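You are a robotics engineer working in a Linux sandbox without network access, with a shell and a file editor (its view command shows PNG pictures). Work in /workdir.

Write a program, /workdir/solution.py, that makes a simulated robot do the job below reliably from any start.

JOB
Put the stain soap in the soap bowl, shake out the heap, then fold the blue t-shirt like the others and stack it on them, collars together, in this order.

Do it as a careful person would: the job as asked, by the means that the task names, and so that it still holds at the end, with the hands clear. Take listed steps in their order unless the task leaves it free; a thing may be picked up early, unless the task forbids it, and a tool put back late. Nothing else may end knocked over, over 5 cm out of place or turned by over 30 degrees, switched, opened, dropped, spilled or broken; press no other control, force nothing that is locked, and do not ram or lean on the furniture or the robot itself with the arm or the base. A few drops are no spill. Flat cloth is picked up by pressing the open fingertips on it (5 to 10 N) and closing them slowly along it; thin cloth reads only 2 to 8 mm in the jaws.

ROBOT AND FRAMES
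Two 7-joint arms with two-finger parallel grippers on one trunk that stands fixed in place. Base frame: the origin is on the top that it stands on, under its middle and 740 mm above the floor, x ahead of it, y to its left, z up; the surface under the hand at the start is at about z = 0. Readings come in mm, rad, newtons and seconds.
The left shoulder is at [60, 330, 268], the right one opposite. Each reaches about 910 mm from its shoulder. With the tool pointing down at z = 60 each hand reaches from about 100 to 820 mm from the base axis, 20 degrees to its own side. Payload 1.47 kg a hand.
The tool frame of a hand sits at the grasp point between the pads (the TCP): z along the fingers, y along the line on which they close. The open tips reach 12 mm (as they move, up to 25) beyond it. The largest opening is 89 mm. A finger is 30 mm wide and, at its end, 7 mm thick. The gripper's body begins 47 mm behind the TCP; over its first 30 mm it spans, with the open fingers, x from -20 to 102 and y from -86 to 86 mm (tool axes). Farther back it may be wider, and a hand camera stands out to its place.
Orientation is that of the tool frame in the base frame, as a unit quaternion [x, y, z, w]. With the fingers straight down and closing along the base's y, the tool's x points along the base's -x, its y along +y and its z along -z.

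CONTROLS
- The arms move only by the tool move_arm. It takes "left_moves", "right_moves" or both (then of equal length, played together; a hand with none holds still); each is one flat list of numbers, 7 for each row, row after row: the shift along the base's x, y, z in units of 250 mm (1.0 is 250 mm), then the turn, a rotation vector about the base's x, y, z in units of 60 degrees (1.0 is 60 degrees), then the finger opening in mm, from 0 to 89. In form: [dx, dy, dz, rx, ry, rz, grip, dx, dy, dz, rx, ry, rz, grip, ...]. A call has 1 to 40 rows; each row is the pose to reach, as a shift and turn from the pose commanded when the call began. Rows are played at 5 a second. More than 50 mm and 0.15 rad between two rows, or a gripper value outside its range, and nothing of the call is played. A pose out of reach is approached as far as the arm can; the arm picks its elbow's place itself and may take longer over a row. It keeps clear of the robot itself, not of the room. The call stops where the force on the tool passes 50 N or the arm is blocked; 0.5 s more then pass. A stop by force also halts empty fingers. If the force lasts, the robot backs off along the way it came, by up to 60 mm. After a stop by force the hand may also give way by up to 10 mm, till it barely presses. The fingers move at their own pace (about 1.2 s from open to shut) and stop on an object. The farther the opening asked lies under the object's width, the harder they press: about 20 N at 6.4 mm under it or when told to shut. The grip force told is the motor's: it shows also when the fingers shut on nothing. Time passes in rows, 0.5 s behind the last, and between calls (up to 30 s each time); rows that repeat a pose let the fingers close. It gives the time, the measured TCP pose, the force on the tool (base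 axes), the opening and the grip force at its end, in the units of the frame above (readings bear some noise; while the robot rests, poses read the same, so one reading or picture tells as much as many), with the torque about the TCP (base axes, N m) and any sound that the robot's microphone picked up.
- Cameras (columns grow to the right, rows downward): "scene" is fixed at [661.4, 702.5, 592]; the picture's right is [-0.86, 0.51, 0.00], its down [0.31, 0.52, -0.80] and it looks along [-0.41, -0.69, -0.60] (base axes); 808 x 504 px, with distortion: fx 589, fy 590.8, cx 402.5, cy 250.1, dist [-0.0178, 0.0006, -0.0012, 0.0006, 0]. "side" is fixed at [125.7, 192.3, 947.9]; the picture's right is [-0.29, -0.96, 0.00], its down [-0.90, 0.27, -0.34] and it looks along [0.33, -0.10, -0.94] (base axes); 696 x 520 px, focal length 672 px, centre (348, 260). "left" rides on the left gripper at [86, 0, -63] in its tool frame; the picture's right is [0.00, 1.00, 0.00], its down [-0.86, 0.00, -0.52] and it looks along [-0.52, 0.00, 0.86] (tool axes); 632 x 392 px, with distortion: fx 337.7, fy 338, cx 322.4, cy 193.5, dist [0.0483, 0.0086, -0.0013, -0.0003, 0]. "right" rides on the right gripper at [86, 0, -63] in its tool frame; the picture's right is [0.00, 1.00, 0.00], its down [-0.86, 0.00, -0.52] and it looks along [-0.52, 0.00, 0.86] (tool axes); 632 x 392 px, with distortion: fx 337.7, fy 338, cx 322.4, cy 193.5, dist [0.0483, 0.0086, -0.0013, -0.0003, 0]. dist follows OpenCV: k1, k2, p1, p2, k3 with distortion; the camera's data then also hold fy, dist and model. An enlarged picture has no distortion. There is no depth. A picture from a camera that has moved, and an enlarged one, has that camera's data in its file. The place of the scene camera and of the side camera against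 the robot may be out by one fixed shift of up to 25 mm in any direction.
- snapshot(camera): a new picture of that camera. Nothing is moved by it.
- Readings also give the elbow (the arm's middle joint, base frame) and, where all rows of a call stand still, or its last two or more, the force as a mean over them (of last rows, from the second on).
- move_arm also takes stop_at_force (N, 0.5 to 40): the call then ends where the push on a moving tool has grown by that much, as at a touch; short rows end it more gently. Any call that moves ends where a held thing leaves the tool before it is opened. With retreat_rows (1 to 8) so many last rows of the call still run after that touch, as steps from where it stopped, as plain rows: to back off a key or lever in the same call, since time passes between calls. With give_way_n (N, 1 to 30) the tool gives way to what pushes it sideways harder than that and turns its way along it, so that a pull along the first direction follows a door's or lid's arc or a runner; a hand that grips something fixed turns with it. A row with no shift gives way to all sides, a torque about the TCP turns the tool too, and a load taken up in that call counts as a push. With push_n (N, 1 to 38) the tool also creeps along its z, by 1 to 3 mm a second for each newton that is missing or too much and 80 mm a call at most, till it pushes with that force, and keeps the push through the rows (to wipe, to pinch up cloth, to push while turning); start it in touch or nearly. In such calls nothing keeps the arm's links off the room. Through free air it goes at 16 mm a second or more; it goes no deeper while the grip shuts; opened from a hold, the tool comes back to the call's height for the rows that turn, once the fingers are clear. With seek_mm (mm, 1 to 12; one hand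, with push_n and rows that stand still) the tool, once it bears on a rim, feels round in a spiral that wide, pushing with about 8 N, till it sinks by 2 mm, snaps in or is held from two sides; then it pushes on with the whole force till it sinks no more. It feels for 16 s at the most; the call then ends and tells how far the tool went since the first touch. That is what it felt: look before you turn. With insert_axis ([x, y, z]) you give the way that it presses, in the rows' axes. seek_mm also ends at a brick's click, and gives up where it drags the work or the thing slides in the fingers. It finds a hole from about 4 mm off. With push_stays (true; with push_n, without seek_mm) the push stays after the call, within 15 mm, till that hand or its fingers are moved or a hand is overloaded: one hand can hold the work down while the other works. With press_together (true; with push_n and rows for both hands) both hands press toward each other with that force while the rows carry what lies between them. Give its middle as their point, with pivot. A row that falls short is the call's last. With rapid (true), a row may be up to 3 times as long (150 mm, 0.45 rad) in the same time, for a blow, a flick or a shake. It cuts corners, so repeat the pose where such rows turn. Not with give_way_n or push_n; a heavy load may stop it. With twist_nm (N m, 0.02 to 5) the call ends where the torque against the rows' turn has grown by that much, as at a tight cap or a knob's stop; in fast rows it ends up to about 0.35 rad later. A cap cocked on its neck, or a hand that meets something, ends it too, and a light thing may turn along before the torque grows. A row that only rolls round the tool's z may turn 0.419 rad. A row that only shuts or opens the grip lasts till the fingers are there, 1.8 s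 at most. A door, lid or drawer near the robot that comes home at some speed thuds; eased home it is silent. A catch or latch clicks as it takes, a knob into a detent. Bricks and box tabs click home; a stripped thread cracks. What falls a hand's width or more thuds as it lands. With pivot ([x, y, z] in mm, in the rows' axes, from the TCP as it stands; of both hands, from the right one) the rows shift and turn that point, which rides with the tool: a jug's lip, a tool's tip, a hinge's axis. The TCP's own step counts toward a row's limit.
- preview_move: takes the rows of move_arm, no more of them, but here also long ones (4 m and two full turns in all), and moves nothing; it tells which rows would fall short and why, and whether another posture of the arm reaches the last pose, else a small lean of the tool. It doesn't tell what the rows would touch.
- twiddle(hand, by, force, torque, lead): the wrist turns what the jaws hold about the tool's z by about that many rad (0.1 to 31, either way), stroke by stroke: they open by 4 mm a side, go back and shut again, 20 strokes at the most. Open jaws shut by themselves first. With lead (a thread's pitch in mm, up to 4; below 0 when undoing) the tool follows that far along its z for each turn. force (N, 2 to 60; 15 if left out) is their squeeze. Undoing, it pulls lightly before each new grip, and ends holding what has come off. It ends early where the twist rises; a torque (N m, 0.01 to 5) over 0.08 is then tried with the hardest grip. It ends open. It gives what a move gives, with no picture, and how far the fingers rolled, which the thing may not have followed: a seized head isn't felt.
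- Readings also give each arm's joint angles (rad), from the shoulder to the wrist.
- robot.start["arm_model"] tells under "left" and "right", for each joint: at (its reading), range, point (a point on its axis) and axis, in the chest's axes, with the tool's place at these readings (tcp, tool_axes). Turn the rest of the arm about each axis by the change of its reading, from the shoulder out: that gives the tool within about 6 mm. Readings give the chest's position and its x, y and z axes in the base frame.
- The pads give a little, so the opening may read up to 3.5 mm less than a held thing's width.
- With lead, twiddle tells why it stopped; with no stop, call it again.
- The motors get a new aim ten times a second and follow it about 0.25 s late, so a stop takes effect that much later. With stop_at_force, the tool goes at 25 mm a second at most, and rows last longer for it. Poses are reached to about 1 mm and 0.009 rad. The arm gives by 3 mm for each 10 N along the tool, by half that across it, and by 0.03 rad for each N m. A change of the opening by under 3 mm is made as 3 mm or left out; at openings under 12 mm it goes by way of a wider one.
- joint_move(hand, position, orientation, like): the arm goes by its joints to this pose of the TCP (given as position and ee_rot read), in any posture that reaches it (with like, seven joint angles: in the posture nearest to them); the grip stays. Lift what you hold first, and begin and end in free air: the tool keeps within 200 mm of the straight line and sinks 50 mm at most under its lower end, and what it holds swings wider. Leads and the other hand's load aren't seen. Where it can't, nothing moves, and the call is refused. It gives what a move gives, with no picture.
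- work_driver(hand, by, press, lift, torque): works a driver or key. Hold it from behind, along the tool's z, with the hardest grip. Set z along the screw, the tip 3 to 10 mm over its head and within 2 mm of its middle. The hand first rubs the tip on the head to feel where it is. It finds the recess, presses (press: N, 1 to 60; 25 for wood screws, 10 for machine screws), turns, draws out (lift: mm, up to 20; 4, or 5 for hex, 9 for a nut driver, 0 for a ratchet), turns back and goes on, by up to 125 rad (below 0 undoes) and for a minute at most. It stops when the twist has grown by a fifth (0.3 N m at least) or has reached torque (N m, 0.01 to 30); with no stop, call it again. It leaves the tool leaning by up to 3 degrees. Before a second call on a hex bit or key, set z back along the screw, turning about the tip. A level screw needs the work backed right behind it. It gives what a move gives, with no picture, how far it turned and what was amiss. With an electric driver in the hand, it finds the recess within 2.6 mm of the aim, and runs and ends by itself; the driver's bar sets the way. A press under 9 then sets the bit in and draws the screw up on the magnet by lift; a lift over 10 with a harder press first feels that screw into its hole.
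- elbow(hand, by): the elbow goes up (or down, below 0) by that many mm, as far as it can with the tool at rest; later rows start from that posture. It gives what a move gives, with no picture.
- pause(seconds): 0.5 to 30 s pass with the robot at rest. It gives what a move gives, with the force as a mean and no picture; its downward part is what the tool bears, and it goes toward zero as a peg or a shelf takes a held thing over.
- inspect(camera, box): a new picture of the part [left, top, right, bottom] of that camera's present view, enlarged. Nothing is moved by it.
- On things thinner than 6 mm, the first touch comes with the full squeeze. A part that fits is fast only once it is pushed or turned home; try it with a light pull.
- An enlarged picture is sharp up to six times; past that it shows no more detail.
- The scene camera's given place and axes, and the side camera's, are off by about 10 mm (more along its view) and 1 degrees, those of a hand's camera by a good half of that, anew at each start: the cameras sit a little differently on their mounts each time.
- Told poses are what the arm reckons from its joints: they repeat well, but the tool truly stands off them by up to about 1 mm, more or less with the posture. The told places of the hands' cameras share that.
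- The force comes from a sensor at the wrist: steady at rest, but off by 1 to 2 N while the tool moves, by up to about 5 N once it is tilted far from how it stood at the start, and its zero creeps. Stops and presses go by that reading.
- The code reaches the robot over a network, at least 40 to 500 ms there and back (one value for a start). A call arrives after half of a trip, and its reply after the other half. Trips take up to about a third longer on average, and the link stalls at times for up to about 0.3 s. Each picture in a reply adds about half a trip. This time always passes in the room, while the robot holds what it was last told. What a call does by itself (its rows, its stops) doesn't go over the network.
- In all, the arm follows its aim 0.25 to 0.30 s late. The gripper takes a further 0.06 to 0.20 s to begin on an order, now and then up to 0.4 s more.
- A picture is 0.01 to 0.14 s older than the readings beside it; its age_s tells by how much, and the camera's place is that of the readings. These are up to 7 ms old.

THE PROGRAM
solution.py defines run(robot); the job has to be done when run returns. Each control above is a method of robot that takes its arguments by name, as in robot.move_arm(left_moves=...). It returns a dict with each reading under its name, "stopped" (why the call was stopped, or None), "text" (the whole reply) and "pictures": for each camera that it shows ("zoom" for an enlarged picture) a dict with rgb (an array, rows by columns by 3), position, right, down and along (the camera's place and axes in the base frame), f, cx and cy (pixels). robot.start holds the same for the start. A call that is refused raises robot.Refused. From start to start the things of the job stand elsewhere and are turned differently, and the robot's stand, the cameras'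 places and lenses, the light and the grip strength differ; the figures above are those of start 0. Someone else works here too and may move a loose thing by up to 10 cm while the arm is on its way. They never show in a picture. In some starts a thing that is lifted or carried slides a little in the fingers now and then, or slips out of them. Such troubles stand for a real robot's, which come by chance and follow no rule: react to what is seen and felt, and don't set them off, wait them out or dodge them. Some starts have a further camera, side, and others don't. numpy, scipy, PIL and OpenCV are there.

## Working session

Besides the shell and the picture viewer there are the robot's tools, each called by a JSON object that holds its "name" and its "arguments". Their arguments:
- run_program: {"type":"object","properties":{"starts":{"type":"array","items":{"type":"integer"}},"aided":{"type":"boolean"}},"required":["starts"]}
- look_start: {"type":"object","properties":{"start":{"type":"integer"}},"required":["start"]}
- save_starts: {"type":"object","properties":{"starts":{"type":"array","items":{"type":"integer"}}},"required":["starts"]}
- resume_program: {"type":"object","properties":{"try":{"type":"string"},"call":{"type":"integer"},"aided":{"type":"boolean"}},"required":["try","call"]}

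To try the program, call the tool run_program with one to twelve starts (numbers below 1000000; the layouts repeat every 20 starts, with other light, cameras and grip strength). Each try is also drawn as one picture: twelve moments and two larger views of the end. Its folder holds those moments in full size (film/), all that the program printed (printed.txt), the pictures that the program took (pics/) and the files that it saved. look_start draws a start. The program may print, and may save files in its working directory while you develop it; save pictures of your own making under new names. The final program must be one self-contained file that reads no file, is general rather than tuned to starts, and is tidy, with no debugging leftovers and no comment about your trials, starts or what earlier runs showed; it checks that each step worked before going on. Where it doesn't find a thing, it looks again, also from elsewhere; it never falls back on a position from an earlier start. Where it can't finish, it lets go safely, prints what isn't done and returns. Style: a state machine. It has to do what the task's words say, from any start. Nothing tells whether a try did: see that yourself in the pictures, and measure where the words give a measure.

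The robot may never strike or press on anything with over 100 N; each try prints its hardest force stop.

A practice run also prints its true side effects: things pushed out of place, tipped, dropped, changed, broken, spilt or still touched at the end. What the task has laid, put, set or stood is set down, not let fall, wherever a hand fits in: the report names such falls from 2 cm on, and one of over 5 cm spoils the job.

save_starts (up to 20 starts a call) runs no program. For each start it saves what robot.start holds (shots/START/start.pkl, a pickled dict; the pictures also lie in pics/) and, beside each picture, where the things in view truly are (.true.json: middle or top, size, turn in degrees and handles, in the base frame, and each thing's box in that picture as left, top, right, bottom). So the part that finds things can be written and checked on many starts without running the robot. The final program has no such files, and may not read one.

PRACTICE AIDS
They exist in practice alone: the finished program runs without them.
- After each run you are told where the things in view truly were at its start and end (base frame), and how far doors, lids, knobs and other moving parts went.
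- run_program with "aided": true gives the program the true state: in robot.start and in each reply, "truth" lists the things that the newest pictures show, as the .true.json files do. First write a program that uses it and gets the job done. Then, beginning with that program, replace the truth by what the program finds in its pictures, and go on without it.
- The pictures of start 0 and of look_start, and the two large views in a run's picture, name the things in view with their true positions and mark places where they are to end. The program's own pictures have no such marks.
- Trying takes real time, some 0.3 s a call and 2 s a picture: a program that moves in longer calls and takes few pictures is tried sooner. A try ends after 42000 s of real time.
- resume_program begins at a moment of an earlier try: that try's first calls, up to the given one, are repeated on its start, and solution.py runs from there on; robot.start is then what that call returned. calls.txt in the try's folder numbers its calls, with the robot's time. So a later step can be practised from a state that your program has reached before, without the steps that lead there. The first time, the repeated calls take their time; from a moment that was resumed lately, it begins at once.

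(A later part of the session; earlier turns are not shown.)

```bash
cd /workdir && ls -la . src dev tools runs && wc -l src/*.py && cat src/a_motion.py
```

```text
.:
total 72
drwxr-xr-x 10 agent agent  4096 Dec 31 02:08 .
drwxr-xr-x 22 root  root   4096 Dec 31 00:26 ..
drwxr-xr-x  2 agent agent  4096 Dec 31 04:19 dev
drwxr-xr-x  2 agent agent  4096 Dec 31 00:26 pics
drwxr-xr-x 47 agent agent  4096 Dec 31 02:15 runs
drwxr-xr-x 22 agent agent  4096 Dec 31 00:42 shots
-rw-r--r--  1 agent agent 29352 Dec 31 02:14 solution.py
drwxr-xr-x  2 agent agent  4096 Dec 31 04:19 src
drwxr-xr-x  3 agent agent  4096 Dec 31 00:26 start0
drwxr-xr-x  2 agent agent  4096 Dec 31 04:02 tools
drwxr-xr-x  2 agent agent  4096 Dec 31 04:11 view

dev:
total 88
drwxr-xr-x  2 agent agent 4096 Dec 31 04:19 .
drwxr-xr-x 10 agent agent 4096 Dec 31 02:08 ..
-rw-r--r--  1 agent agent 3306 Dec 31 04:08 cal008.json
-rw-r--r--  1 agent agent 3041 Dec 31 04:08 cal1.py
-rw-r--r--  1 agent agent 1312 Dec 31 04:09 chroma.py
-rw-r--r--  1 agent agent  463 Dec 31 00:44 e1.py
-rw-r--r--  1 agent agent 1930 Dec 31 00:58 e2.py
-rw-r--r--  1 agent agent 3770 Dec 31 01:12 e3.py
-rw-r--r--  1 agent agent 1462 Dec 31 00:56 kin.py
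-rw-r--r--  1 agent agent 2527 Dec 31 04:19 lib.py
-rw-r--r--  1 agent agent 4334 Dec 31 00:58 lib0.py
-rw-r--r--  1 agent agent 6571 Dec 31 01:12 lib1.py
-rw-r--r--  1 agent agent  510 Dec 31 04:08 mos.py
-rw-r--r--  1 agent agent  931 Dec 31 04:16 t_heap.py
-rw-r--r--  1 agent agent  429 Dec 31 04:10 t_masks.py
-rw-r--r--  1 agent agent  416 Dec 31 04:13 t_pk.py
-rw-r--r--  1 agent agent 1347 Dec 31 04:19 t_spot.py
-rw-r--r--  1 agent agent  640 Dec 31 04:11 t_st.py
-rw-r--r--  1 agent agent 1399 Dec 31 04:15 t_st2.py
-rw-r--r--  1 agent agent 1085 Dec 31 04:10 t_survey.py

runs:
total 188
drwxr-xr-x 47 agent agent 4096 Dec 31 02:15 .
drwxr-xr-x 10 agent agent 4096 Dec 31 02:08 ..
drwxr-xr-x  4 agent agent 4096 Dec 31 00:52 002_start0
drwxr-xr-x  3 agent agent 4096 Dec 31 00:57 003_start12
drwxr-xr-x  4 agent agent 4096 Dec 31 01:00 004_start10
drwxr-xr-x  4 agent agent 4096 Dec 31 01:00 004_start13
drwxr-xr-x  4 agent agent 4096 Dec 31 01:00 004_start17
drwxr-xr-x  4 agent agent 4096 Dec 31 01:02 004_start19
drwxr-xr-x  4 agent agent 4096 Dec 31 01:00 004_start6
drwxr-xr-x  4 agent agent 4096 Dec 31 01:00 004_start9
drwxr-xr-x  4 agent agent 4096 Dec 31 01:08 005_start119
drwxr-xr-x  4 agent agent 4096 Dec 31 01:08 005_start139
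drwxr-xr-x  4 agent agent 4096 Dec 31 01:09 005_start159
drwxr-xr-x  4 agent agent 4096 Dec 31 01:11 005_start179
drwxr-xr-x  4 agent agent 4096 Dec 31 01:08 005_start19
drwxr-xr-x  4 agent agent 4096 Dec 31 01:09 005_start199
drwxr-xr-x  4 agent agent 4096 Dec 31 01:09 005_start219
drwxr-xr-x  4 agent agent 4096 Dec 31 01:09 005_start239
drwxr-xr-x  4 agent agent 4096 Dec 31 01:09 005_start39
drwxr-xr-x  4 agent agent 4096 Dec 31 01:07 005_start59
drwxr-xr-x  4 agent agent 4096 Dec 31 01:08 005_start79
drwxr-xr-x  4 agent agent 4096 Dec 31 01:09 005_start99
drwxr-xr-x  4 agent agent 4096 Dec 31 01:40 006_start119
drwxr-xr-x  4 agent agent 4096 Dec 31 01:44 006_start139
drwxr-xr-x  4 agent agent 4096 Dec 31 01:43 006_start159
drwxr-xr-x  4 agent agent 4096 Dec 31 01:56 006_start179
drwxr-xr-x  4 agent agent 4096 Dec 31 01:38 006_start19
drwxr-xr-x  4 agent agent 4096 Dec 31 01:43 006_start199
drwxr-xr-x  4 agent agent 4096 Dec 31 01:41 006_start219
drwxr-xr-x  4 agent agent 4096 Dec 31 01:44 006_start239
drwxr-xr-x  4 agent agent 4096 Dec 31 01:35 006_start39
drwxr-xr-x  4 agent agent 4096 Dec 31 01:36 006_start59
drwxr-xr-x  4 agent agent 4096 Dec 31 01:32 006_start79
drwxr-xr-x  4 agent agent 4096 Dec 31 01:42 006_start99
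drwxr-xr-x  4 agent agent 4096 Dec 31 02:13 007_start19
drwxr-xr-x  4 agent agent 4096 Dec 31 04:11 008_start23
drwxr-xr-x  4 agent agent 4096 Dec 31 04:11 008_start25
drwxr-xr-x  4 agent agent 4096 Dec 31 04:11 008_start259
drwxr-xr-x  4 agent agent 4096 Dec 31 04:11 008_start26
drwxr-xr-x  4 agent agent 4096 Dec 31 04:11 008_start27
drwxr-xr-x  4 agent agent 4096 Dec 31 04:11 008_start28
drwxr-xr-x  4 agent agent 4096 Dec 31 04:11 008_start29
drwxr-xr-x  4 agent agent 4096 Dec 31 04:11 008_start30
drwxr-xr-x  4 agent agent 4096 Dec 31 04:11 008_start31
drwxr-xr-x  4 agent agent 4096 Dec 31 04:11 008_start33
drwxr-xr-x  4 agent agent 4096 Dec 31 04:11 008_start34
drwxr-xr-x  4 agent agent 4096 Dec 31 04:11 008_start35

src:
total 100
drwxr-xr-x  2 agent agent  4096 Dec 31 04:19 .
drwxr-xr-x 10 agent agent  4096 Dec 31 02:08 ..
-rw-r--r--  1 agent agent 15401 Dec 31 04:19 a_motion.py
-rw-r--r--  1 agent agent 15318 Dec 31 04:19 b_sight.py
-rw-r--r--  1 agent agent  5084 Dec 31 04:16 c_cloth.py
-rw-r--r--  1 agent agent 10929 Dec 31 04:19 d_hands.py
-rw-r--r--  1 agent agent  2115 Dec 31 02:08 dev_log.py
-rw-r--r--  1 agent agent 13333 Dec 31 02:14 e4.py
-rw-r--r--  1 agent agent  1091 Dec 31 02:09 e5.py
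-rw-r--r--  1 agent agent 15408 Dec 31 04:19 e_job.py

tools:
total 36
drwxr-xr-x  2 agent agent 4096 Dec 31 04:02 .
drwxr-xr-x 10 agent agent 4096 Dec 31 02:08 ..
-rw-r--r--  1 agent agent 3459 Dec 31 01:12 fake.py
-rw-r--r--  1 agent agent  568 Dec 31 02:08 fake2.py
-rw-r--r--  1 agent agent  766 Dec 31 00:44 geo.py
-rw-r--r--  1 agent agent  923 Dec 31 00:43 mont.py
-rw-r--r--  1 agent agent  626 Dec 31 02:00 pic.py
-rw-r--r--  1 agent agent  996 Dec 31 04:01 stages.py
-rw-r--r--  1 agent agent 1051 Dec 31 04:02 zoomlook.py
  319 src/a_motion.py
  293 src/b_sight.py
   90 src/c_cloth.py
  185 src/d_hands.py
   33 src/dev_log.py
  187 src/e4.py
   11 src/e5.py
  300 src/e_job.py
 1418 total
import collections
import itertools

import cv2
import numpy as np
from scipy import ndimage
from scipy.optimize import least_squares
from scipy.spatial.transform import Rotation as Rot

HANDS = ('left', 'right')
OTHER = {'left': 'right', 'right': 'left'}
SIDE = {'left': 1, 'right': -1}
TIP = 24.0                      # the shut fingertips reach this far beyond the TCP
DOWN = Rot.from_quat([1, 0, 0, 0])
SOAP = (70.0, 45.0, 25.0)
BOWL_RADIUS, BOWL_HEIGHT = 63.0, 35.0
PILE_HEIGHT = 41.0
HEM = 345.0                     # the t-shirt is about this wide


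class Trouble(Exception):
    """A step went wrong in a way that calls for letting go and looking again."""


def unit(degrees):
    return np.array([np.cos(np.radians(degrees)), np.sin(np.radians(degrees))])


def heading(v):
    return float(np.degrees(np.arctan2(v[1], v[0])))


def wrap(angle, period=360.0):
    return (angle + period / 2) % period - period / 2


def norm(v):
    return np.linalg.norm(v, axis=-1)


def at(xy, z):
    return np.array([xy[0], xy[1], z], float)


def tool(camera, lean=0.0, toward=None):
    """Fingers down with the hand camera on the side `camera`, then leaning to the heading `toward`."""
    axis = at(unit((camera if toward is None else toward) - 90), 0)
    return Rot.from_rotvec(np.radians(lean) * axis) * Rot.from_euler('z', camera, degrees=True) * DOWN


def tcp_of(pose):
    return pose[0] - TIP * pose[1].apply([0, 0, 1])


def between(a, b, share):
    turn = (b[1] * a[1].inv()).as_rotvec()
    return a[0] + share * (b[0] - a[0]), Rot.from_rotvec(share * turn) * a[1]


class Arm:
    """Kinematics of one arm, for many postures at once."""

    def __init__(self, model, chest):
        self.zero = np.array(model['at'])
        self.limits = np.array(model['range'])
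        self.points = np.array(model['point']) + chest
        self.axes = np.array(model['axis']) / norm(np.array(model['axis']))[:, None]
        self.tcp = np.array(model['tcp']) + chest
        self.frame = Rot.from_matrix(np.array(model['tool_axes']).T).as_matrix()
        self.skew = [np.cross(np.eye(3), a) for a in self.axes]
        self.base = self.points[0, :2]

    def forward(self, q):
        turn, shift = np.tile(np.eye(3), (len(q), 1, 1)), np.zeros((len(q), 3))
        points, axes = [], []
        for i, k in enumerate(self.skew):
            points.append(turn @ self.points[i] + shift)
            axes.append(turn @ self.axes[i])
            a = (q[:, i] - self.zero[i])[:, None, None]
            turn = turn @ (np.eye(3) + np.sin(a) * k + (1 - np.cos(a)) * (k @ k))
            shift = points[-1] - turn @ self.points[i]
        return turn @ self.tcp + shift, turn @ self.frame, np.stack(points, 1), np.stack(axes, 1)

    def inverse(self, q, tcp, frame, steps, freedom=(1, 1, .4, 1, 1, 1, 1)):
        """Damped least squares from q; gives the postures and what is left of the error."""
        weight = np.array(freedom)
        for step in range(steps + 1):
            t, m, points, axes = self.forward(q)
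            error = np.c_[(tcp - t) / 300, Rot.from_matrix(frame @ m.transpose(0, 2, 1)).as_rotvec()]
            if step == steps:
                return q, norm(error)
            jac = np.concatenate([np.cross(axes, t[:, None] - points) / 300, axes], 2) * weight[:, None] ** .5
            gain = np.linalg.solve(jac.transpose(0, 2, 1) @ jac + 5e-4 * np.eye(6), error[..., None])
            dq = (jac @ gain)[..., 0] * weight ** .5
            q = np.clip(q + dq / np.maximum(1, abs(dq).max(1, keepdims=True) / .4), *self.limits.T)

    def posture(self, tcp, frame):
        """The elbow-up posture for each pose."""
        out = tcp[:, :2] - self.base
        bearing = np.arctan2(out[:, 1], out[:, 0])
        spin = np.arctan2(frame[:, 1, 0], frame[:, 0, 0]) - bearing
        q = np.tile([0, 0, 0, 1.9, 0, 1.2, 0], (len(tcp), 1))
        axes = self.forward(q[:1])[3][0]
        q[:, 0] = bearing * np.sign(axes[0, 2])
        q[:, 6] = wrap(spin, 2 * np.pi) * np.sign(axes[6, 2])
        return self.inverse(q, tcp, frame, 12, (1, 1, .02, 1, 1, 1, 1))

    def balls(self, q):
        """The arm as balls (x, y, z, radius): column, upper arm, forearm, wrist, gripper and camera."""
        t, m, p, _ = self.forward(q)
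        y, z = m[:, :, 1], m[:, :, 2]
        camera = t + m @ [86, 0, -70]
        rods = [(p[:, 0] - [0, 0, 230], p[:, 0], 60, 4), (p[:, 0], p[:, 2], 60, 5), (p[:, 3], p[:, 4], 55, 6),
                (p[:, 4] + 20 * z, t - 180 * z, 50, 2), (t - 150 * z, t - 85 * z, 44, 2),
                (t - 55 * z - 42 * y, t - 55 * z + 42 * y, 26, 3), (camera, camera, 24, 1), (t - 15 * z, t, 20, 2)]
        return np.stack([np.c_[a + k * (b - a), np.full(len(q), r)]
                         for a, b, r, n in rods for k in np.linspace(0, 1, n)], 1)

    def follow(self, paths, counts):
        """Tracks paths of fingertip poses; gives for each its first posture, its strain and its balls."""
        tips = np.array([[p[0] for p in path] for path in paths])
        turns = [Rot.concatenate([path[k][1] for path in paths]) for k in range(len(paths[0]))]
        frame = turns[0].as_matrix()
        q, miss = self.posture(tips[:, 0] - TIP * frame[:, :, 2], frame)
        postures, jump = [q], np.zeros(len(paths))
        for k, count in enumerate(counts):
            turn = (turns[k + 1] * turns[k].inv()).as_rotvec()
            for share in np.arange(1, count + 1) / count:
                frame = (Rot.from_rotvec(share * turn) * turns[k]).as_matrix()
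                tip = tips[:, k] + share * (tips[:, k + 1] - tips[:, k])
                q, error = self.inverse(q, tip - TIP * frame[:, :, 2], frame, 4)
                miss, jump = np.maximum(miss, error), np.maximum(jump, abs(q - postures[-1]).max(1))
                postures.append(q)
        q = np.stack(postures, 1)
        balls = self.balls(q.reshape(-1, 7)).reshape(*q.shape[:2], -1, 4)
        over = lambda x: np.maximum(x, 0).reshape(len(paths), -1).max(1)
        room = np.minimum(q - self.limits[:, 0], self.limits[:, 1] - q)
        hand, links = balls[:, :, 15:], balls[:, :, 9:17]
        strain = (2000 * over(miss - .004) + 30 * over(jump - .6) + 100 * over(.12 - room) + 30 * over(1.0 - q[..., 3])
                  + 20 * over(.45 - abs(q[..., 5])) + 5 * over(abs(q[..., 6]) - 2.4)
                  + over(90 + links[..., 3] - links[..., 2]) / 5 + over(38 - hand[:, :, :-2, 2])
                  + over(85 + hand[..., 3] - norm(hand[..., :2] - self.base) - np.maximum(hand[..., 2] - 330, 0)) / 2
                  + over(85 + balls[:, :, 9:, 3] - norm(balls[:, :, 9:, :2])) / 2)
        return q[:, 0], strain, balls


def gap(a, b):
    """Least distance between two arms' balls that move in step."""
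    return (norm(a[..., :, None, :3] - b[..., None, :, :3]) - a[..., :, None, 3] - b[..., None, :, 3]).min()


class Option:
    """One way for a hand to do a step: a path of fingertip poses, its cost and the choices behind it."""

    def __init__(self, path, cost=0.0, **choices):
        self.path, self.cost, self.posture = path, cost, None
        self.__dict__.update(choices)


class Plan:
    """The options chosen for the working hands, and where an idle hand waits."""

    def __init__(self, options, idle, cost):
        self.options, self.idle, self.cost = options, idle, cost
        self.hands = list(options)

    def part(self, first, last=None):
        return {hand: option.path[first:last] for hand, option in self.options.items()}


def cheapest(plans):
    return min(plans, key=lambda plan: plan.cost, default=Plan({}, {}, np.inf))


class Rig:
    """The two arms, moved by fingertip poses."""

    def __init__(self, robot):
        self.robot, self.last = robot, robot.start
        chest = np.array(robot.start['chest position'])
        self.arms = {h: Arm(robot.start['arm_model'][h], chest) for h in HANDS}
        self.pose = {h: self.measured(h) for h in HANDS}
        self.grip = {h: min(89.0, round(self.opening(h))) for h in HANDS}

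    def measured(self, hand):
        turn = Rot.from_quat(self.last[hand + '_ee_rot'])
        return np.array(self.last[hand + '_position']) + TIP * turn.apply([0, 0, 1]), turn

    def opening(self, hand):
        return self.last[hand + '_opening']

    def force(self, hand):
        return np.array(self.last[hand + '_force'])

    def joints(self, hand):
        return np.array(self.last[hand + '_joint angles'])

    @staticmethod
    def rest_pose(hand, aside=False):
        if aside:
            return np.array([250.0, 540.0 * SIDE[hand], 400.0]), tool(45 * SIDE[hand], 10)
        return np.array([330.0, 390.0 * SIDE[hand], 380.0]), tool(10 * SIDE[hand], 10)

    def choose(self, options):
        """The cheapest Plan whose options are in reach and keep the arms clear of each other."""
        paths = [o.path for group in options.values() for o in group]
        tips = np.array([[p[0] for p in path] for path in paths])
        turns = [Rot.concatenate([path[k][1] for path in paths]) for k in range(tips.shape[1])]
        counts = [int(max(norm(tips[:, k + 1] - tips[:, k]).max() / 90,
                          (turns[k + 1] * turns[k].inv()).magnitude().max() / .35)) + 1 for k in range(len(turns) - 1)]
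        ranked = []
        for hand in HANDS:
            group = options.get(hand) or [Option([self.rest_pose(hand, aside)], float(aside)) for aside in (False, True)]
            postures, strain, balls = self.arms[hand].follow([o.path for o in group], counts if hand in options else [])
            total = strain + [o.cost for o in group]
            ranked.append([(total[i], group[i], postures[i], balls[i].astype(np.float32)) for i in np.argsort(total)[:14]])
        best, best_cost = None, np.inf
        for left, right in sorted(itertools.product(*ranked), key=lambda pair: pair[0][0] + pair[1][0]):
            cost = left[0] + right[0]
            if cost >= best_cost:
                break
            cost += max(0, 60 - gap(left[3], right[3])) ** 2 / 70
            if cost < best_cost:
                best, best_cost = dict(zip(HANDS, (left, right))), cost
        for _, option, posture, _ in best.values():
            option.posture = posture
        return Plan({h: best[h][1] for h in options}, {h: best[h][1] for h in HANDS if h not in options}, best_cost)

    def assign(self, jobs, options):
        """Deals the jobs out to the hands in the cheapest way; options(hand, job) lists the ways to do one."""
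        return cheapest(self.choose({hand: options(hand, job) for hand, job in zip(order, jobs)})
                        for order in itertools.permutations(HANDS, len(jobs)))

    def rows(self, hand, steps):
        tcp, turn = tcp_of(self.pose[hand]), self.pose[hand][1]
        return [float(v) for pose, grip in steps
                for v in (*(tcp_of(pose) - tcp) / 250, *(pose[1] * turn.inv()).as_rotvec() / (np.pi / 3), grip)]

    def play(self, plan, **how):
        """Plays rows of (pose, opening) for one or both hands; raises Trouble where they fall short."""
        total = len(next(iter(plan.values())))
        size = -(-total // -(-total // 40))
        touching = 'push_n' in how or 'stop_at_force' in how
        for first in range(0, total, size):
            part = {hand: steps[first:first + size] for hand, steps in plan.items()}
            try:
                self.last = self.robot.move_arm(**{h + '_moves': self.rows(h, s) for h, s in part.items()}, **how)
            except self.robot.Refused as refusal:
                raise Trouble(str(refusal))
            short = False
            for hand, steps in part.items():
                aim, self.grip[hand] = steps[-1]
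                now = self.measured(hand)
                off = norm(now[0] - aim[0]) > 14 or (now[1] * aim[1].inv()).magnitude() > .08
                self.pose[hand] = now if off or touching or self.last['stopped'] else aim
                short |= off
            if not touching and (short or self.last['stopped']):
                raise Trouble(self.last['stopped'] or 'a move fell short')

    def move(self, paths, grip=None, step=48.0, hold=0, **how):
        """Moves the hands in step through their fingertip poses, by at most `step` mm a row."""
        turn = min(.44, step * .003) if step > 50 else .145
        now, plan = {h: self.pose[h] for h in paths}, {h: [] for h in paths}
        grips = {h: self.grip[h] if grip is None else grip for h in paths}
        for aims in zip(*paths.values()):
            aims = dict(zip(paths, aims))
            count = 1
            for hand, aim in aims.items():
                angle = (aim[1] * now[hand][1].inv()).magnitude()
                count = max(count, int((norm(aim[0] - now[hand][0]) + TIP * angle) / step) + 1, int(angle / turn) + 1)
            for hand, aim in aims.items():
                plan[hand] += [(between(now[hand], aim, k / count), grips[hand]) for k in range(1, count + 1)]
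            now = aims
        if step > 50:
            how['rapid'] = True
        self.play({h: steps + steps[-1:] * hold for h, steps in plan.items()}, **how)

    def shift(self, hands, by, **how):
        self.move({h: [(self.pose[h][0] + by, self.pose[h][1])] for h in hands}, **how)

    def set_grip(self, hands, opening):
        self.play({h: [(self.pose[h], opening)] for h in hands})

    def jump(self, hand, pose, posture=None):
        """Goes by the joints to a pose in free air; by rows along the same way where that is refused."""
        arm, tcp = self.arms[hand], tcp_of(pose)
        if posture is None:
            posture = arm.posture(tcp[None], pose[1].as_matrix()[None])[0][0]
        if abs(posture - self.joints(hand)).max() < .25 and norm(pose[0] - self.pose[hand][0]) < 5:
            return
        try:
            self.last = self.robot.joint_move(hand=hand, position=tcp.tolist(), orientation=pose[1].as_quat().tolist(),
                                              like=[float(v) for v in posture])
        except self.robot.Refused:
            tcps, frames, _, _ = arm.forward(np.linspace(self.joints(hand), posture, 8)[1:-1])
            tips = tcps + TIP * frames[:, :, 2]
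            tips[:, 2] = np.maximum(tips[:, 2], min(pose[0][2], self.pose[hand][0][2]))
            return self.move({hand: list(zip(tips, Rot.from_matrix(frames))) + [pose]})
        self.pose[hand] = pose
        if self.last['stopped'] or norm(self.measured(hand)[0] - pose[0]) > 14:
            self.pose[hand] = self.measured(hand)
            raise Trouble(self.last['stopped'] or 'a move fell short')

    def rest(self, hands=HANDS):
        for hand in sorted(hands, key=lambda h: -self.pose[h][0][2]):
            self.jump(hand, self.rest_pose(hand))

    def approach(self, plan, opening):
        """Brings the working hands to their first poses, by way of their own sides, and an idle hand to rest."""
        if len(plan.hands) == 2 or all(self.pose[h][0][2] < 350 for h in HANDS):
            self.rest()
        for hand, option in plan.idle.items():
            if norm(self.pose[OTHER[hand]][0] - option.path[0][0]) < 330:
                self.rest(plan.hands)
            self.jump(hand, option.path[0], option.posture)
        if any(abs(self.grip[h] - opening) > 2 for h in plan.hands):
            self.set_grip(plan.hands, opening)
        for hand, option in plan.options.items():
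            self.jump(hand, option.path[0], option.posture)
```

```bash
cd /workdir && cat src/b_sight.py
```

```text
class Patch:
    """A top-down raster of a level plane; rows run along `angle`, columns to its left."""

    def __init__(self, centre, half, step, angle=0.0):
        self.step, self.axes = step, np.array([unit(angle), unit(angle + 90)])
        half = np.broadcast_to(half, 2)
        self.shape = tuple(int(2 * h / step) + 1 for h in half)
        self.corner = np.array(centre[:2], float) - half @ self.axes
        self.xy = self.world(np.moveaxis(np.indices(self.shape), 0, -1))

    def world(self, cells):
        return self.corner + self.step * np.asarray(cells, float) @ self.axes

    def read(self, image, xy):
        """The image's values at base-frame points."""
        cells = np.moveaxis((xy - self.corner) @ self.axes.T / self.step, -1, 0)
        return ndimage.map_coordinates(image.astype(np.float32), cells, order=1, mode='nearest')

    def disc(self, radius):
        size = 2 * int(round(radius / self.step)) + 1
        return cv2.getStructuringElement(cv2.MORPH_ELLIPSE, (size, size))

    def morph(self, mask, operation, radius):
        return cv2.morphologyEx(mask.astype(np.uint8), operation, self.disc(radius)) > 0

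    def depth(self, mask):
        """Distance from the mask's border in mm: positive inside, negative outside."""
        inner, outer = (cv2.distanceTransform(m.astype(np.uint8), cv2.DIST_L2, 5) for m in (mask, ~mask))
        return np.where(mask, inner - .5, .5 - outer) * self.step

    def blobs(self, mask, least):
        """The connected parts of the mask with at least that area, largest first."""
        count, labels, stats, _ = cv2.connectedComponentsWithStats(mask.astype(np.uint8))
        areas = stats[:, cv2.CC_STAT_AREA] * self.step ** 2
        return [labels == k for k in sorted(range(1, count), key=lambda k: -areas[k]) if areas[k] >= least]

    def area(self, mask):
        return mask.sum() * self.step ** 2

    def outline(self, mask):
        contours = cv2.findContours(mask.astype(np.uint8), cv2.RETR_EXTERNAL, cv2.CHAIN_APPROX_NONE)[0]
        return self.world(max(contours, key=len)[:, 0, ::-1])

    def hull(self, mask):
        filled = np.zeros(self.shape, np.uint8)
        return cv2.fillConvexPoly(filled, cv2.convexHull(cv2.findNonZero(mask.astype(np.uint8))), 1) > 0


class Box:
    """A rectangle on the table: its length lies along the heading `angle`."""

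    def __init__(self, centre, angle, length, width):
        self.centre, self.angle, self.length, self.width = np.array(centre, float), angle, length, width
        self.axes = np.array([unit(angle), unit(angle + 90)])

    @classmethod
    def around(cls, points):
        centre, (a, b), angle = cv2.minAreaRect(points.astype(np.float32))
        return cls(centre, angle, a, b) if a > b else cls(centre, angle + 90, b, a)

    def point(self, along, across):
        return self.centre + np.array([along, across]) @ self.axes

    def local(self, xy):
        return (xy - self.centre) @ self.axes.T

    def outside(self, xy):
        """Distance of points from the rectangle, negative inside."""
        over = abs(self.local(xy)) - [self.length / 2, self.width / 2]
        return norm(np.maximum(over, 0)) + np.minimum(over.max(-1), 0)


class View:
    """A picture of a hand camera. Its colours are read as log ratios against the table's green."""

    def __init__(self, hand, picture, opening):
        self.hand, self.rgb = hand, np.ascontiguousarray(picture['rgb'])
        self.lens = np.array([[picture['f'], 0, picture['cx']], [0, picture.get('fy', picture['f']), picture['cy']], [0, 0, 1]])
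        self.dist = np.array(picture.get('dist') or [0] * 5, float)
        self.told = np.array([picture[k] for k in ('right', 'down', 'along')]).T, np.array(picture['position'])
        self.frame, self.position = self.told
        red, green, blue = np.moveaxis(np.log(cv2.GaussianBlur(self.rgb.astype(np.float32), (0, 0), .7) + 6), -1, 0)
        self.tones = np.dstack([green, red - green, blue - green])
        self.clear = np.ones(self.rgb.shape[:2], np.uint8)
        for side in (1, -1):
            finger = np.array([(x, side * y, z) for z, thick, wide in ((33 - opening / 7, 12, 10), (-35, 25, 22))
                               for x in (-wide, wide) for y in (opening / 2 - 4, opening / 2 + thick)]) - [86, 0, -63]
            pixels = self.pixels(finger @ np.array([[0, 1, 0], [-.86, 0, -.52], [-.52, 0, .86]]).T)
            cv2.fillConvexPoly(self.clear, cv2.convexHull(pixels.astype(np.int32)), 0)

    def pixels(self, local):
        depth = np.maximum(local[..., 2], 1e-3)
        x, y = np.clip(local[..., 0] / depth, -3, 3), np.clip(local[..., 1] / depth, -3, 3)
        k1, k2, p1, p2, k3 = self.dist
        r2 = np.minimum(x * x + y * y, 1.5)
        gain = 1 + k1 * r2 + k2 * r2 ** 2 + k3 * r2 ** 3
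        bent = np.stack([x * gain + 2 * p1 * x * y + p2 * (r2 + 2 * x * x), y * gain + p1 * (r2 + 2 * y * y) + 2 * p2 * x * y], -1)
        return (bent * np.diag(self.lens)[:2] + self.lens[:2, 2]).astype(np.float32)

    def rays(self, pixels):
        flat = cv2.undistortPoints(np.array(pixels, float).reshape(-1, 1, 2), self.lens, self.dist)[:, 0]
        rays = np.c_[flat, np.ones(len(flat))]
        return rays / norm(rays)[:, None]

    def mount(self, error):
        """Corrects the told camera pose by a turn and a shift in the camera's own axes."""
        frame, position = self.told
        self.frame, self.position = frame @ Rot.from_rotvec(error[:3]).as_matrix(), position + frame @ error[3:]

    def onto(self, patch, z, image):
        pixels = self.pixels((np.dstack([patch.xy, np.full(patch.shape, z)]) - self.position) @ self.frame)
        return cv2.remap(image, pixels, None, cv2.INTER_LINEAR)

    def table_tones(self):
        patch = Patch((380, 0), (260, 380), 8)
        tones = self.onto(patch, 0, self.tones)[self.onto(patch, 0, self.clear) > 0]
        return tones[(tones[:, 1] < .12) & (tones[:, 1] > -.24) & (tones[:, 2] < -.04) & (tones[:, 2] > -.42)]

    def balance(self, green):
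        """Takes the camera's cast and this picture's exposure out of the tones."""
        tones = self.table_tones()
        level = tones[norm(tones[:, 1:] - green[1:]) < .06, 0]
        self.tones = self.tones - np.float32([np.median(level) if len(level) > 40 else green[0], *green[1:]])

    def colours(self, patch, z):
        """Masks of the colours of the job's things on the plane at height z."""
        seen = self.onto(patch, z, self.clear) > 0
        light, red, blue = np.moveaxis(self.onto(patch, z, self.tones), -1, 0)
        masks = dict(green=(np.hypot(red + .02, blue - .02) < .11) & (abs(light) < .6),
                     blue=(blue - .6 * red > .25) & (red < .04) & (blue > .12),
                     red=(red > .45) & (blue > -.14),
                     yellow=(light > .15) & (blue - .5 * red < -.17) & (red < .33),
                     white=(light > .27) & (blue > .02) & (red > -.08) & (red < .3), seen=seen)
        return {name: mask & seen for name, mask in masks.items()}


def mount_errors(views):
    """How each hand camera sits on its mount, from features that several pictures share."""
    sift, features, matches = cv2.SIFT_create(1500, contrastThreshold=.004), [], []
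    for view in views:
        keys, looks = sift.detectAndCompute(cv2.cvtColor(view.rgb, cv2.COLOR_RGB2GRAY), view.clear)
        pixels = np.array([k.pt for k in keys])
        plain = cv2.erode((norm(view.tones[..., 1:]) < .13).astype(np.uint8), np.ones((9, 9)))
        features.append((view.rays(pixels), np.sqrt(looks / looks.sum(1, keepdims=True)), plain[tuple(pixels.T[::-1].astype(int))] > 0))
    for i, j in itertools.combinations(range(len(views)), 2):
        alike = features[i][1] @ features[j][1].T
        best, (second, first) = alike.argmax(1), np.sort(alike, 1)[:, -2:].T
        for a in np.flatnonzero((1 - first < .7 * (1 - second)) & (alike.argmax(0)[best] == np.arange(len(best)))):
            matches.append([i, j, *features[i][0][a], *features[j][0][best[a]], features[i][2][a] & features[j][2][best[a]]])
    matches = np.array(matches).reshape(-1, 9)
    frames, positions = (np.array([view.told[k] for view in views]) for k in (0, 1))
    which, spread = [HANDS.index(view.hand) for view in views], np.repeat([.01, 5.0], 3)

    def meet(x):
        errors = (x.reshape(2, 6) * spread)[which]
        frame, position = frames @ Rot.from_rotvec(errors[:, :3]).as_matrix(), positions + (frames @ errors[:, 3:, None])[..., 0]
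        i, j = matches[:, :2].T.astype(int)
        a, b = (frame[i] @ matches[:, 2:5, None])[..., 0], (frame[j] @ matches[:, 5:8, None])[..., 0]
        across, base = np.cross(a, b), position[j] - position[i]
        sine = np.maximum(norm(across), 1e-6)
        reach = (np.cross(base, b) * across).sum(1) / sine ** 2
        return (base * across).sum(1) / sine, position[i, 2] + reach * a[:, 2], sine

    def misfit(x):
        miss, height, sine = meet(x)
        return np.r_[miss, (height * sine)[matches[:, 8] > 0], 1.5 * x]

    x = np.zeros(12)
    miss, height, sine = meet(x)
    matches = matches[(abs(miss) < 30) & (height > -60) & (height < 160) & (sine > .12)]
    for scale in (4, 1.5):
        x = least_squares(misfit, x, loss='cauchy', f_scale=scale).x
    return dict(zip(HANDS, x.reshape(2, 6) * spread))


def find_table(views):
    patch = Patch((500, 0), (900, 1300), 8)
    green = sum(patch.morph(view.colours(patch, 0)['green'], cv2.MORPH_OPEN, 16) for view in views) > 0
    table = Box.around(patch.outline(patch.blobs(green, 0)[0]))
    return Box(table.centre, table.angle, table.length + 20, table.width + 20)


def sightings(views, patch, z, colour, least, table):
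    """Blobs of a colour on the table that a view shows whole, each with how steeply it is seen."""
    for view in views:
        colours = view.colours(patch, z)
        hidden = patch.morph(~colours['seen'], cv2.MORPH_DILATE, 6)
        for blob in patch.blobs(patch.morph(colours[colour], cv2.MORPH_OPEN, 4), least):
            centre = patch.xy[blob].mean(0)
            if table.outside(centre) < -20 and not (blob & hidden).any():
                yield blob, colours, norm(centre - view.position[:2]) / view.position[2] + view.position[2] / 2000


def find_bowl(views, patch, table):
    """The centre of the round white rim, or None."""
    found = []
    for blob, _, slant in sightings(views, patch, BOWL_HEIGHT, 'white', 4000, table):
        centre, radius = cv2.minEnclosingCircle(patch.outline(blob).astype(np.float32))
        if abs(radius - BOWL_RADIUS) < 7 and patch.area(patch.hull(blob)) > .88 * np.pi * radius ** 2:
            found.append((slant, centre))
    return np.array(min(found)[1]) if found else None


def find_soap(views, patch, table):
    found = []
    for blob, _, slant in sightings(views, patch, SOAP[2] / 2, 'yellow', 900, table):
        box = Box.around(patch.outline(blob))
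        if .6 * SOAP[0] < box.length < 1.5 * SOAP[0] and .8 * SOAP[2] < box.width < 1.6 * SOAP[1]:
            found.append((slant, box))
    return min(found, key=lambda f: f[0])[1] if found else None


def square_up(patch, mask, angle):
    """The rectangle along the middle parts of a roughly rectangular mask's four sides."""
    outline, centre = patch.outline(mask), patch.xy[mask].mean(0)
    for _ in range(3):
        axes = np.array([unit(angle), unit(angle + 90)])
        local, half = (outline - centre) @ axes.T, 2 * abs((patch.xy[mask] - centre) @ axes.T).mean(0)
        sides, tilts = {}, []
        for k, sign in itertools.product((0, 1), (1, -1)):
            side = local[(sign * local[:, k] > 0) & (abs(local[:, 1 - k]) < .75 * half[1 - k])]
            sides[k, sign] = np.median(side[:, k]) + sign * patch.step / 2
            tilts.append((2 * k - 1) * np.degrees(np.arctan(np.polyfit(side[:, 1 - k], side[:, k], 1)[0])))
        centre = centre + np.array([sides[k, 1] + sides[k, -1] for k in (0, 1)]) / 2 @ axes
        angle += np.mean(tilts)
    return Box(centre, angle, *(sides[k, 1] - sides[k, -1] for k in (0, 1)))


def find_pile(views, patch, table):
    """The top shirt of the pile, its length heading from the collar to the end that shows the print."""
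    found = []
    for blob, colours, slant in sightings(views, patch, PILE_HEIGHT - 6, 'red', 20000, table):
        shirt = patch.hull(blob)
        box, motif = Box.around(patch.outline(shirt)), colours['white'] & shirt
        if 150 < box.width and box.length < 300 and patch.area(motif) > 1000:
            toward = heading(patch.xy[motif].mean(0) - box.centre)
            found.append((slant, square_up(patch, shirt, toward + wrap(box.angle - toward, 90))))
    return min(found, key=lambda f: f[0])[1] if found else None


class Eyes:
    """Takes pictures with the hand cameras, once these are calibrated on a round of views."""
    ROUND = (((380, 330, 560), 0, 31), ((400, 20, 560), -70, 31), ((480, 330, 420), 55, 31), ((480, 200, 480), 0, 58))

    def __init__(self, rig):
        self.rig, self.green, self.errors, self.table = rig, None, None, None

    def shoot(self, hand):
        view = View(hand, self.rig.robot.snapshot(camera=hand)['pictures'][hand], self.rig.opening(hand))
        if self.errors:
            view.balance(self.green[hand])
            view.mount(self.errors[hand])
        return view

    def look_round(self, offset=0.0):
        """Views of the whole table from both hands; the first round also calibrates the cameras."""
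        views = [] if self.errors else [self.shoot(hand) for hand in HANDS]
        self.rig.rest()
        for hand in HANDS:
            if self.rig.grip[hand] < 85:
                self.rig.set_grip([hand], 89)
            for (x, y, z), camera, lean in self.ROUND:
                self.rig.jump(hand, (np.array([x - offset, y * SIDE[hand], z], float), tool(camera * SIDE[hand], lean)))
                views.append(self.shoot(hand))
            self.rig.rest([hand])
        if not self.errors:
            self.green = {h: np.median(np.concatenate([v.table_tones() for v in views if v.hand == h]), 0) for h in HANDS}
            for view in views:
                view.balance(self.green[view.hand])
            self.errors = mount_errors(views)
            for view in views:
                view.mount(self.errors[view.hand])
            self.table = find_table(views)
        return views

    def above(self, xy, height=690.0, angle=0.0):
        """A view from as straight above the point as a hand gets, the picture's top toward `angle` if it can."""
        def options(hand, _):
            out, found = xy - self.rig.arms[hand].base, []
            for back, lower, turn in itertools.product((0, 100, 200, 300), (0, 70), (0, 30, -30, 60, -60, 90, -90)):
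                if back and turn:
                    continue
                pose = tool(heading(out) if back else angle + turn, 31 + np.degrees(np.arctan2(back, height - lower)))
                camera = at(xy - back * out / norm(out), height - lower)
                found.append(Option([(camera - pose.apply([86, 0, -63 - TIP]), pose)],
                                    back / 15 + lower / 20 + abs(turn) / 20 + norm(out) / 150))
            return found

        plan = self.rig.assign([xy], options)
        self.rig.approach(plan, 89)
        return self.shoot(plan.hands[0])
```

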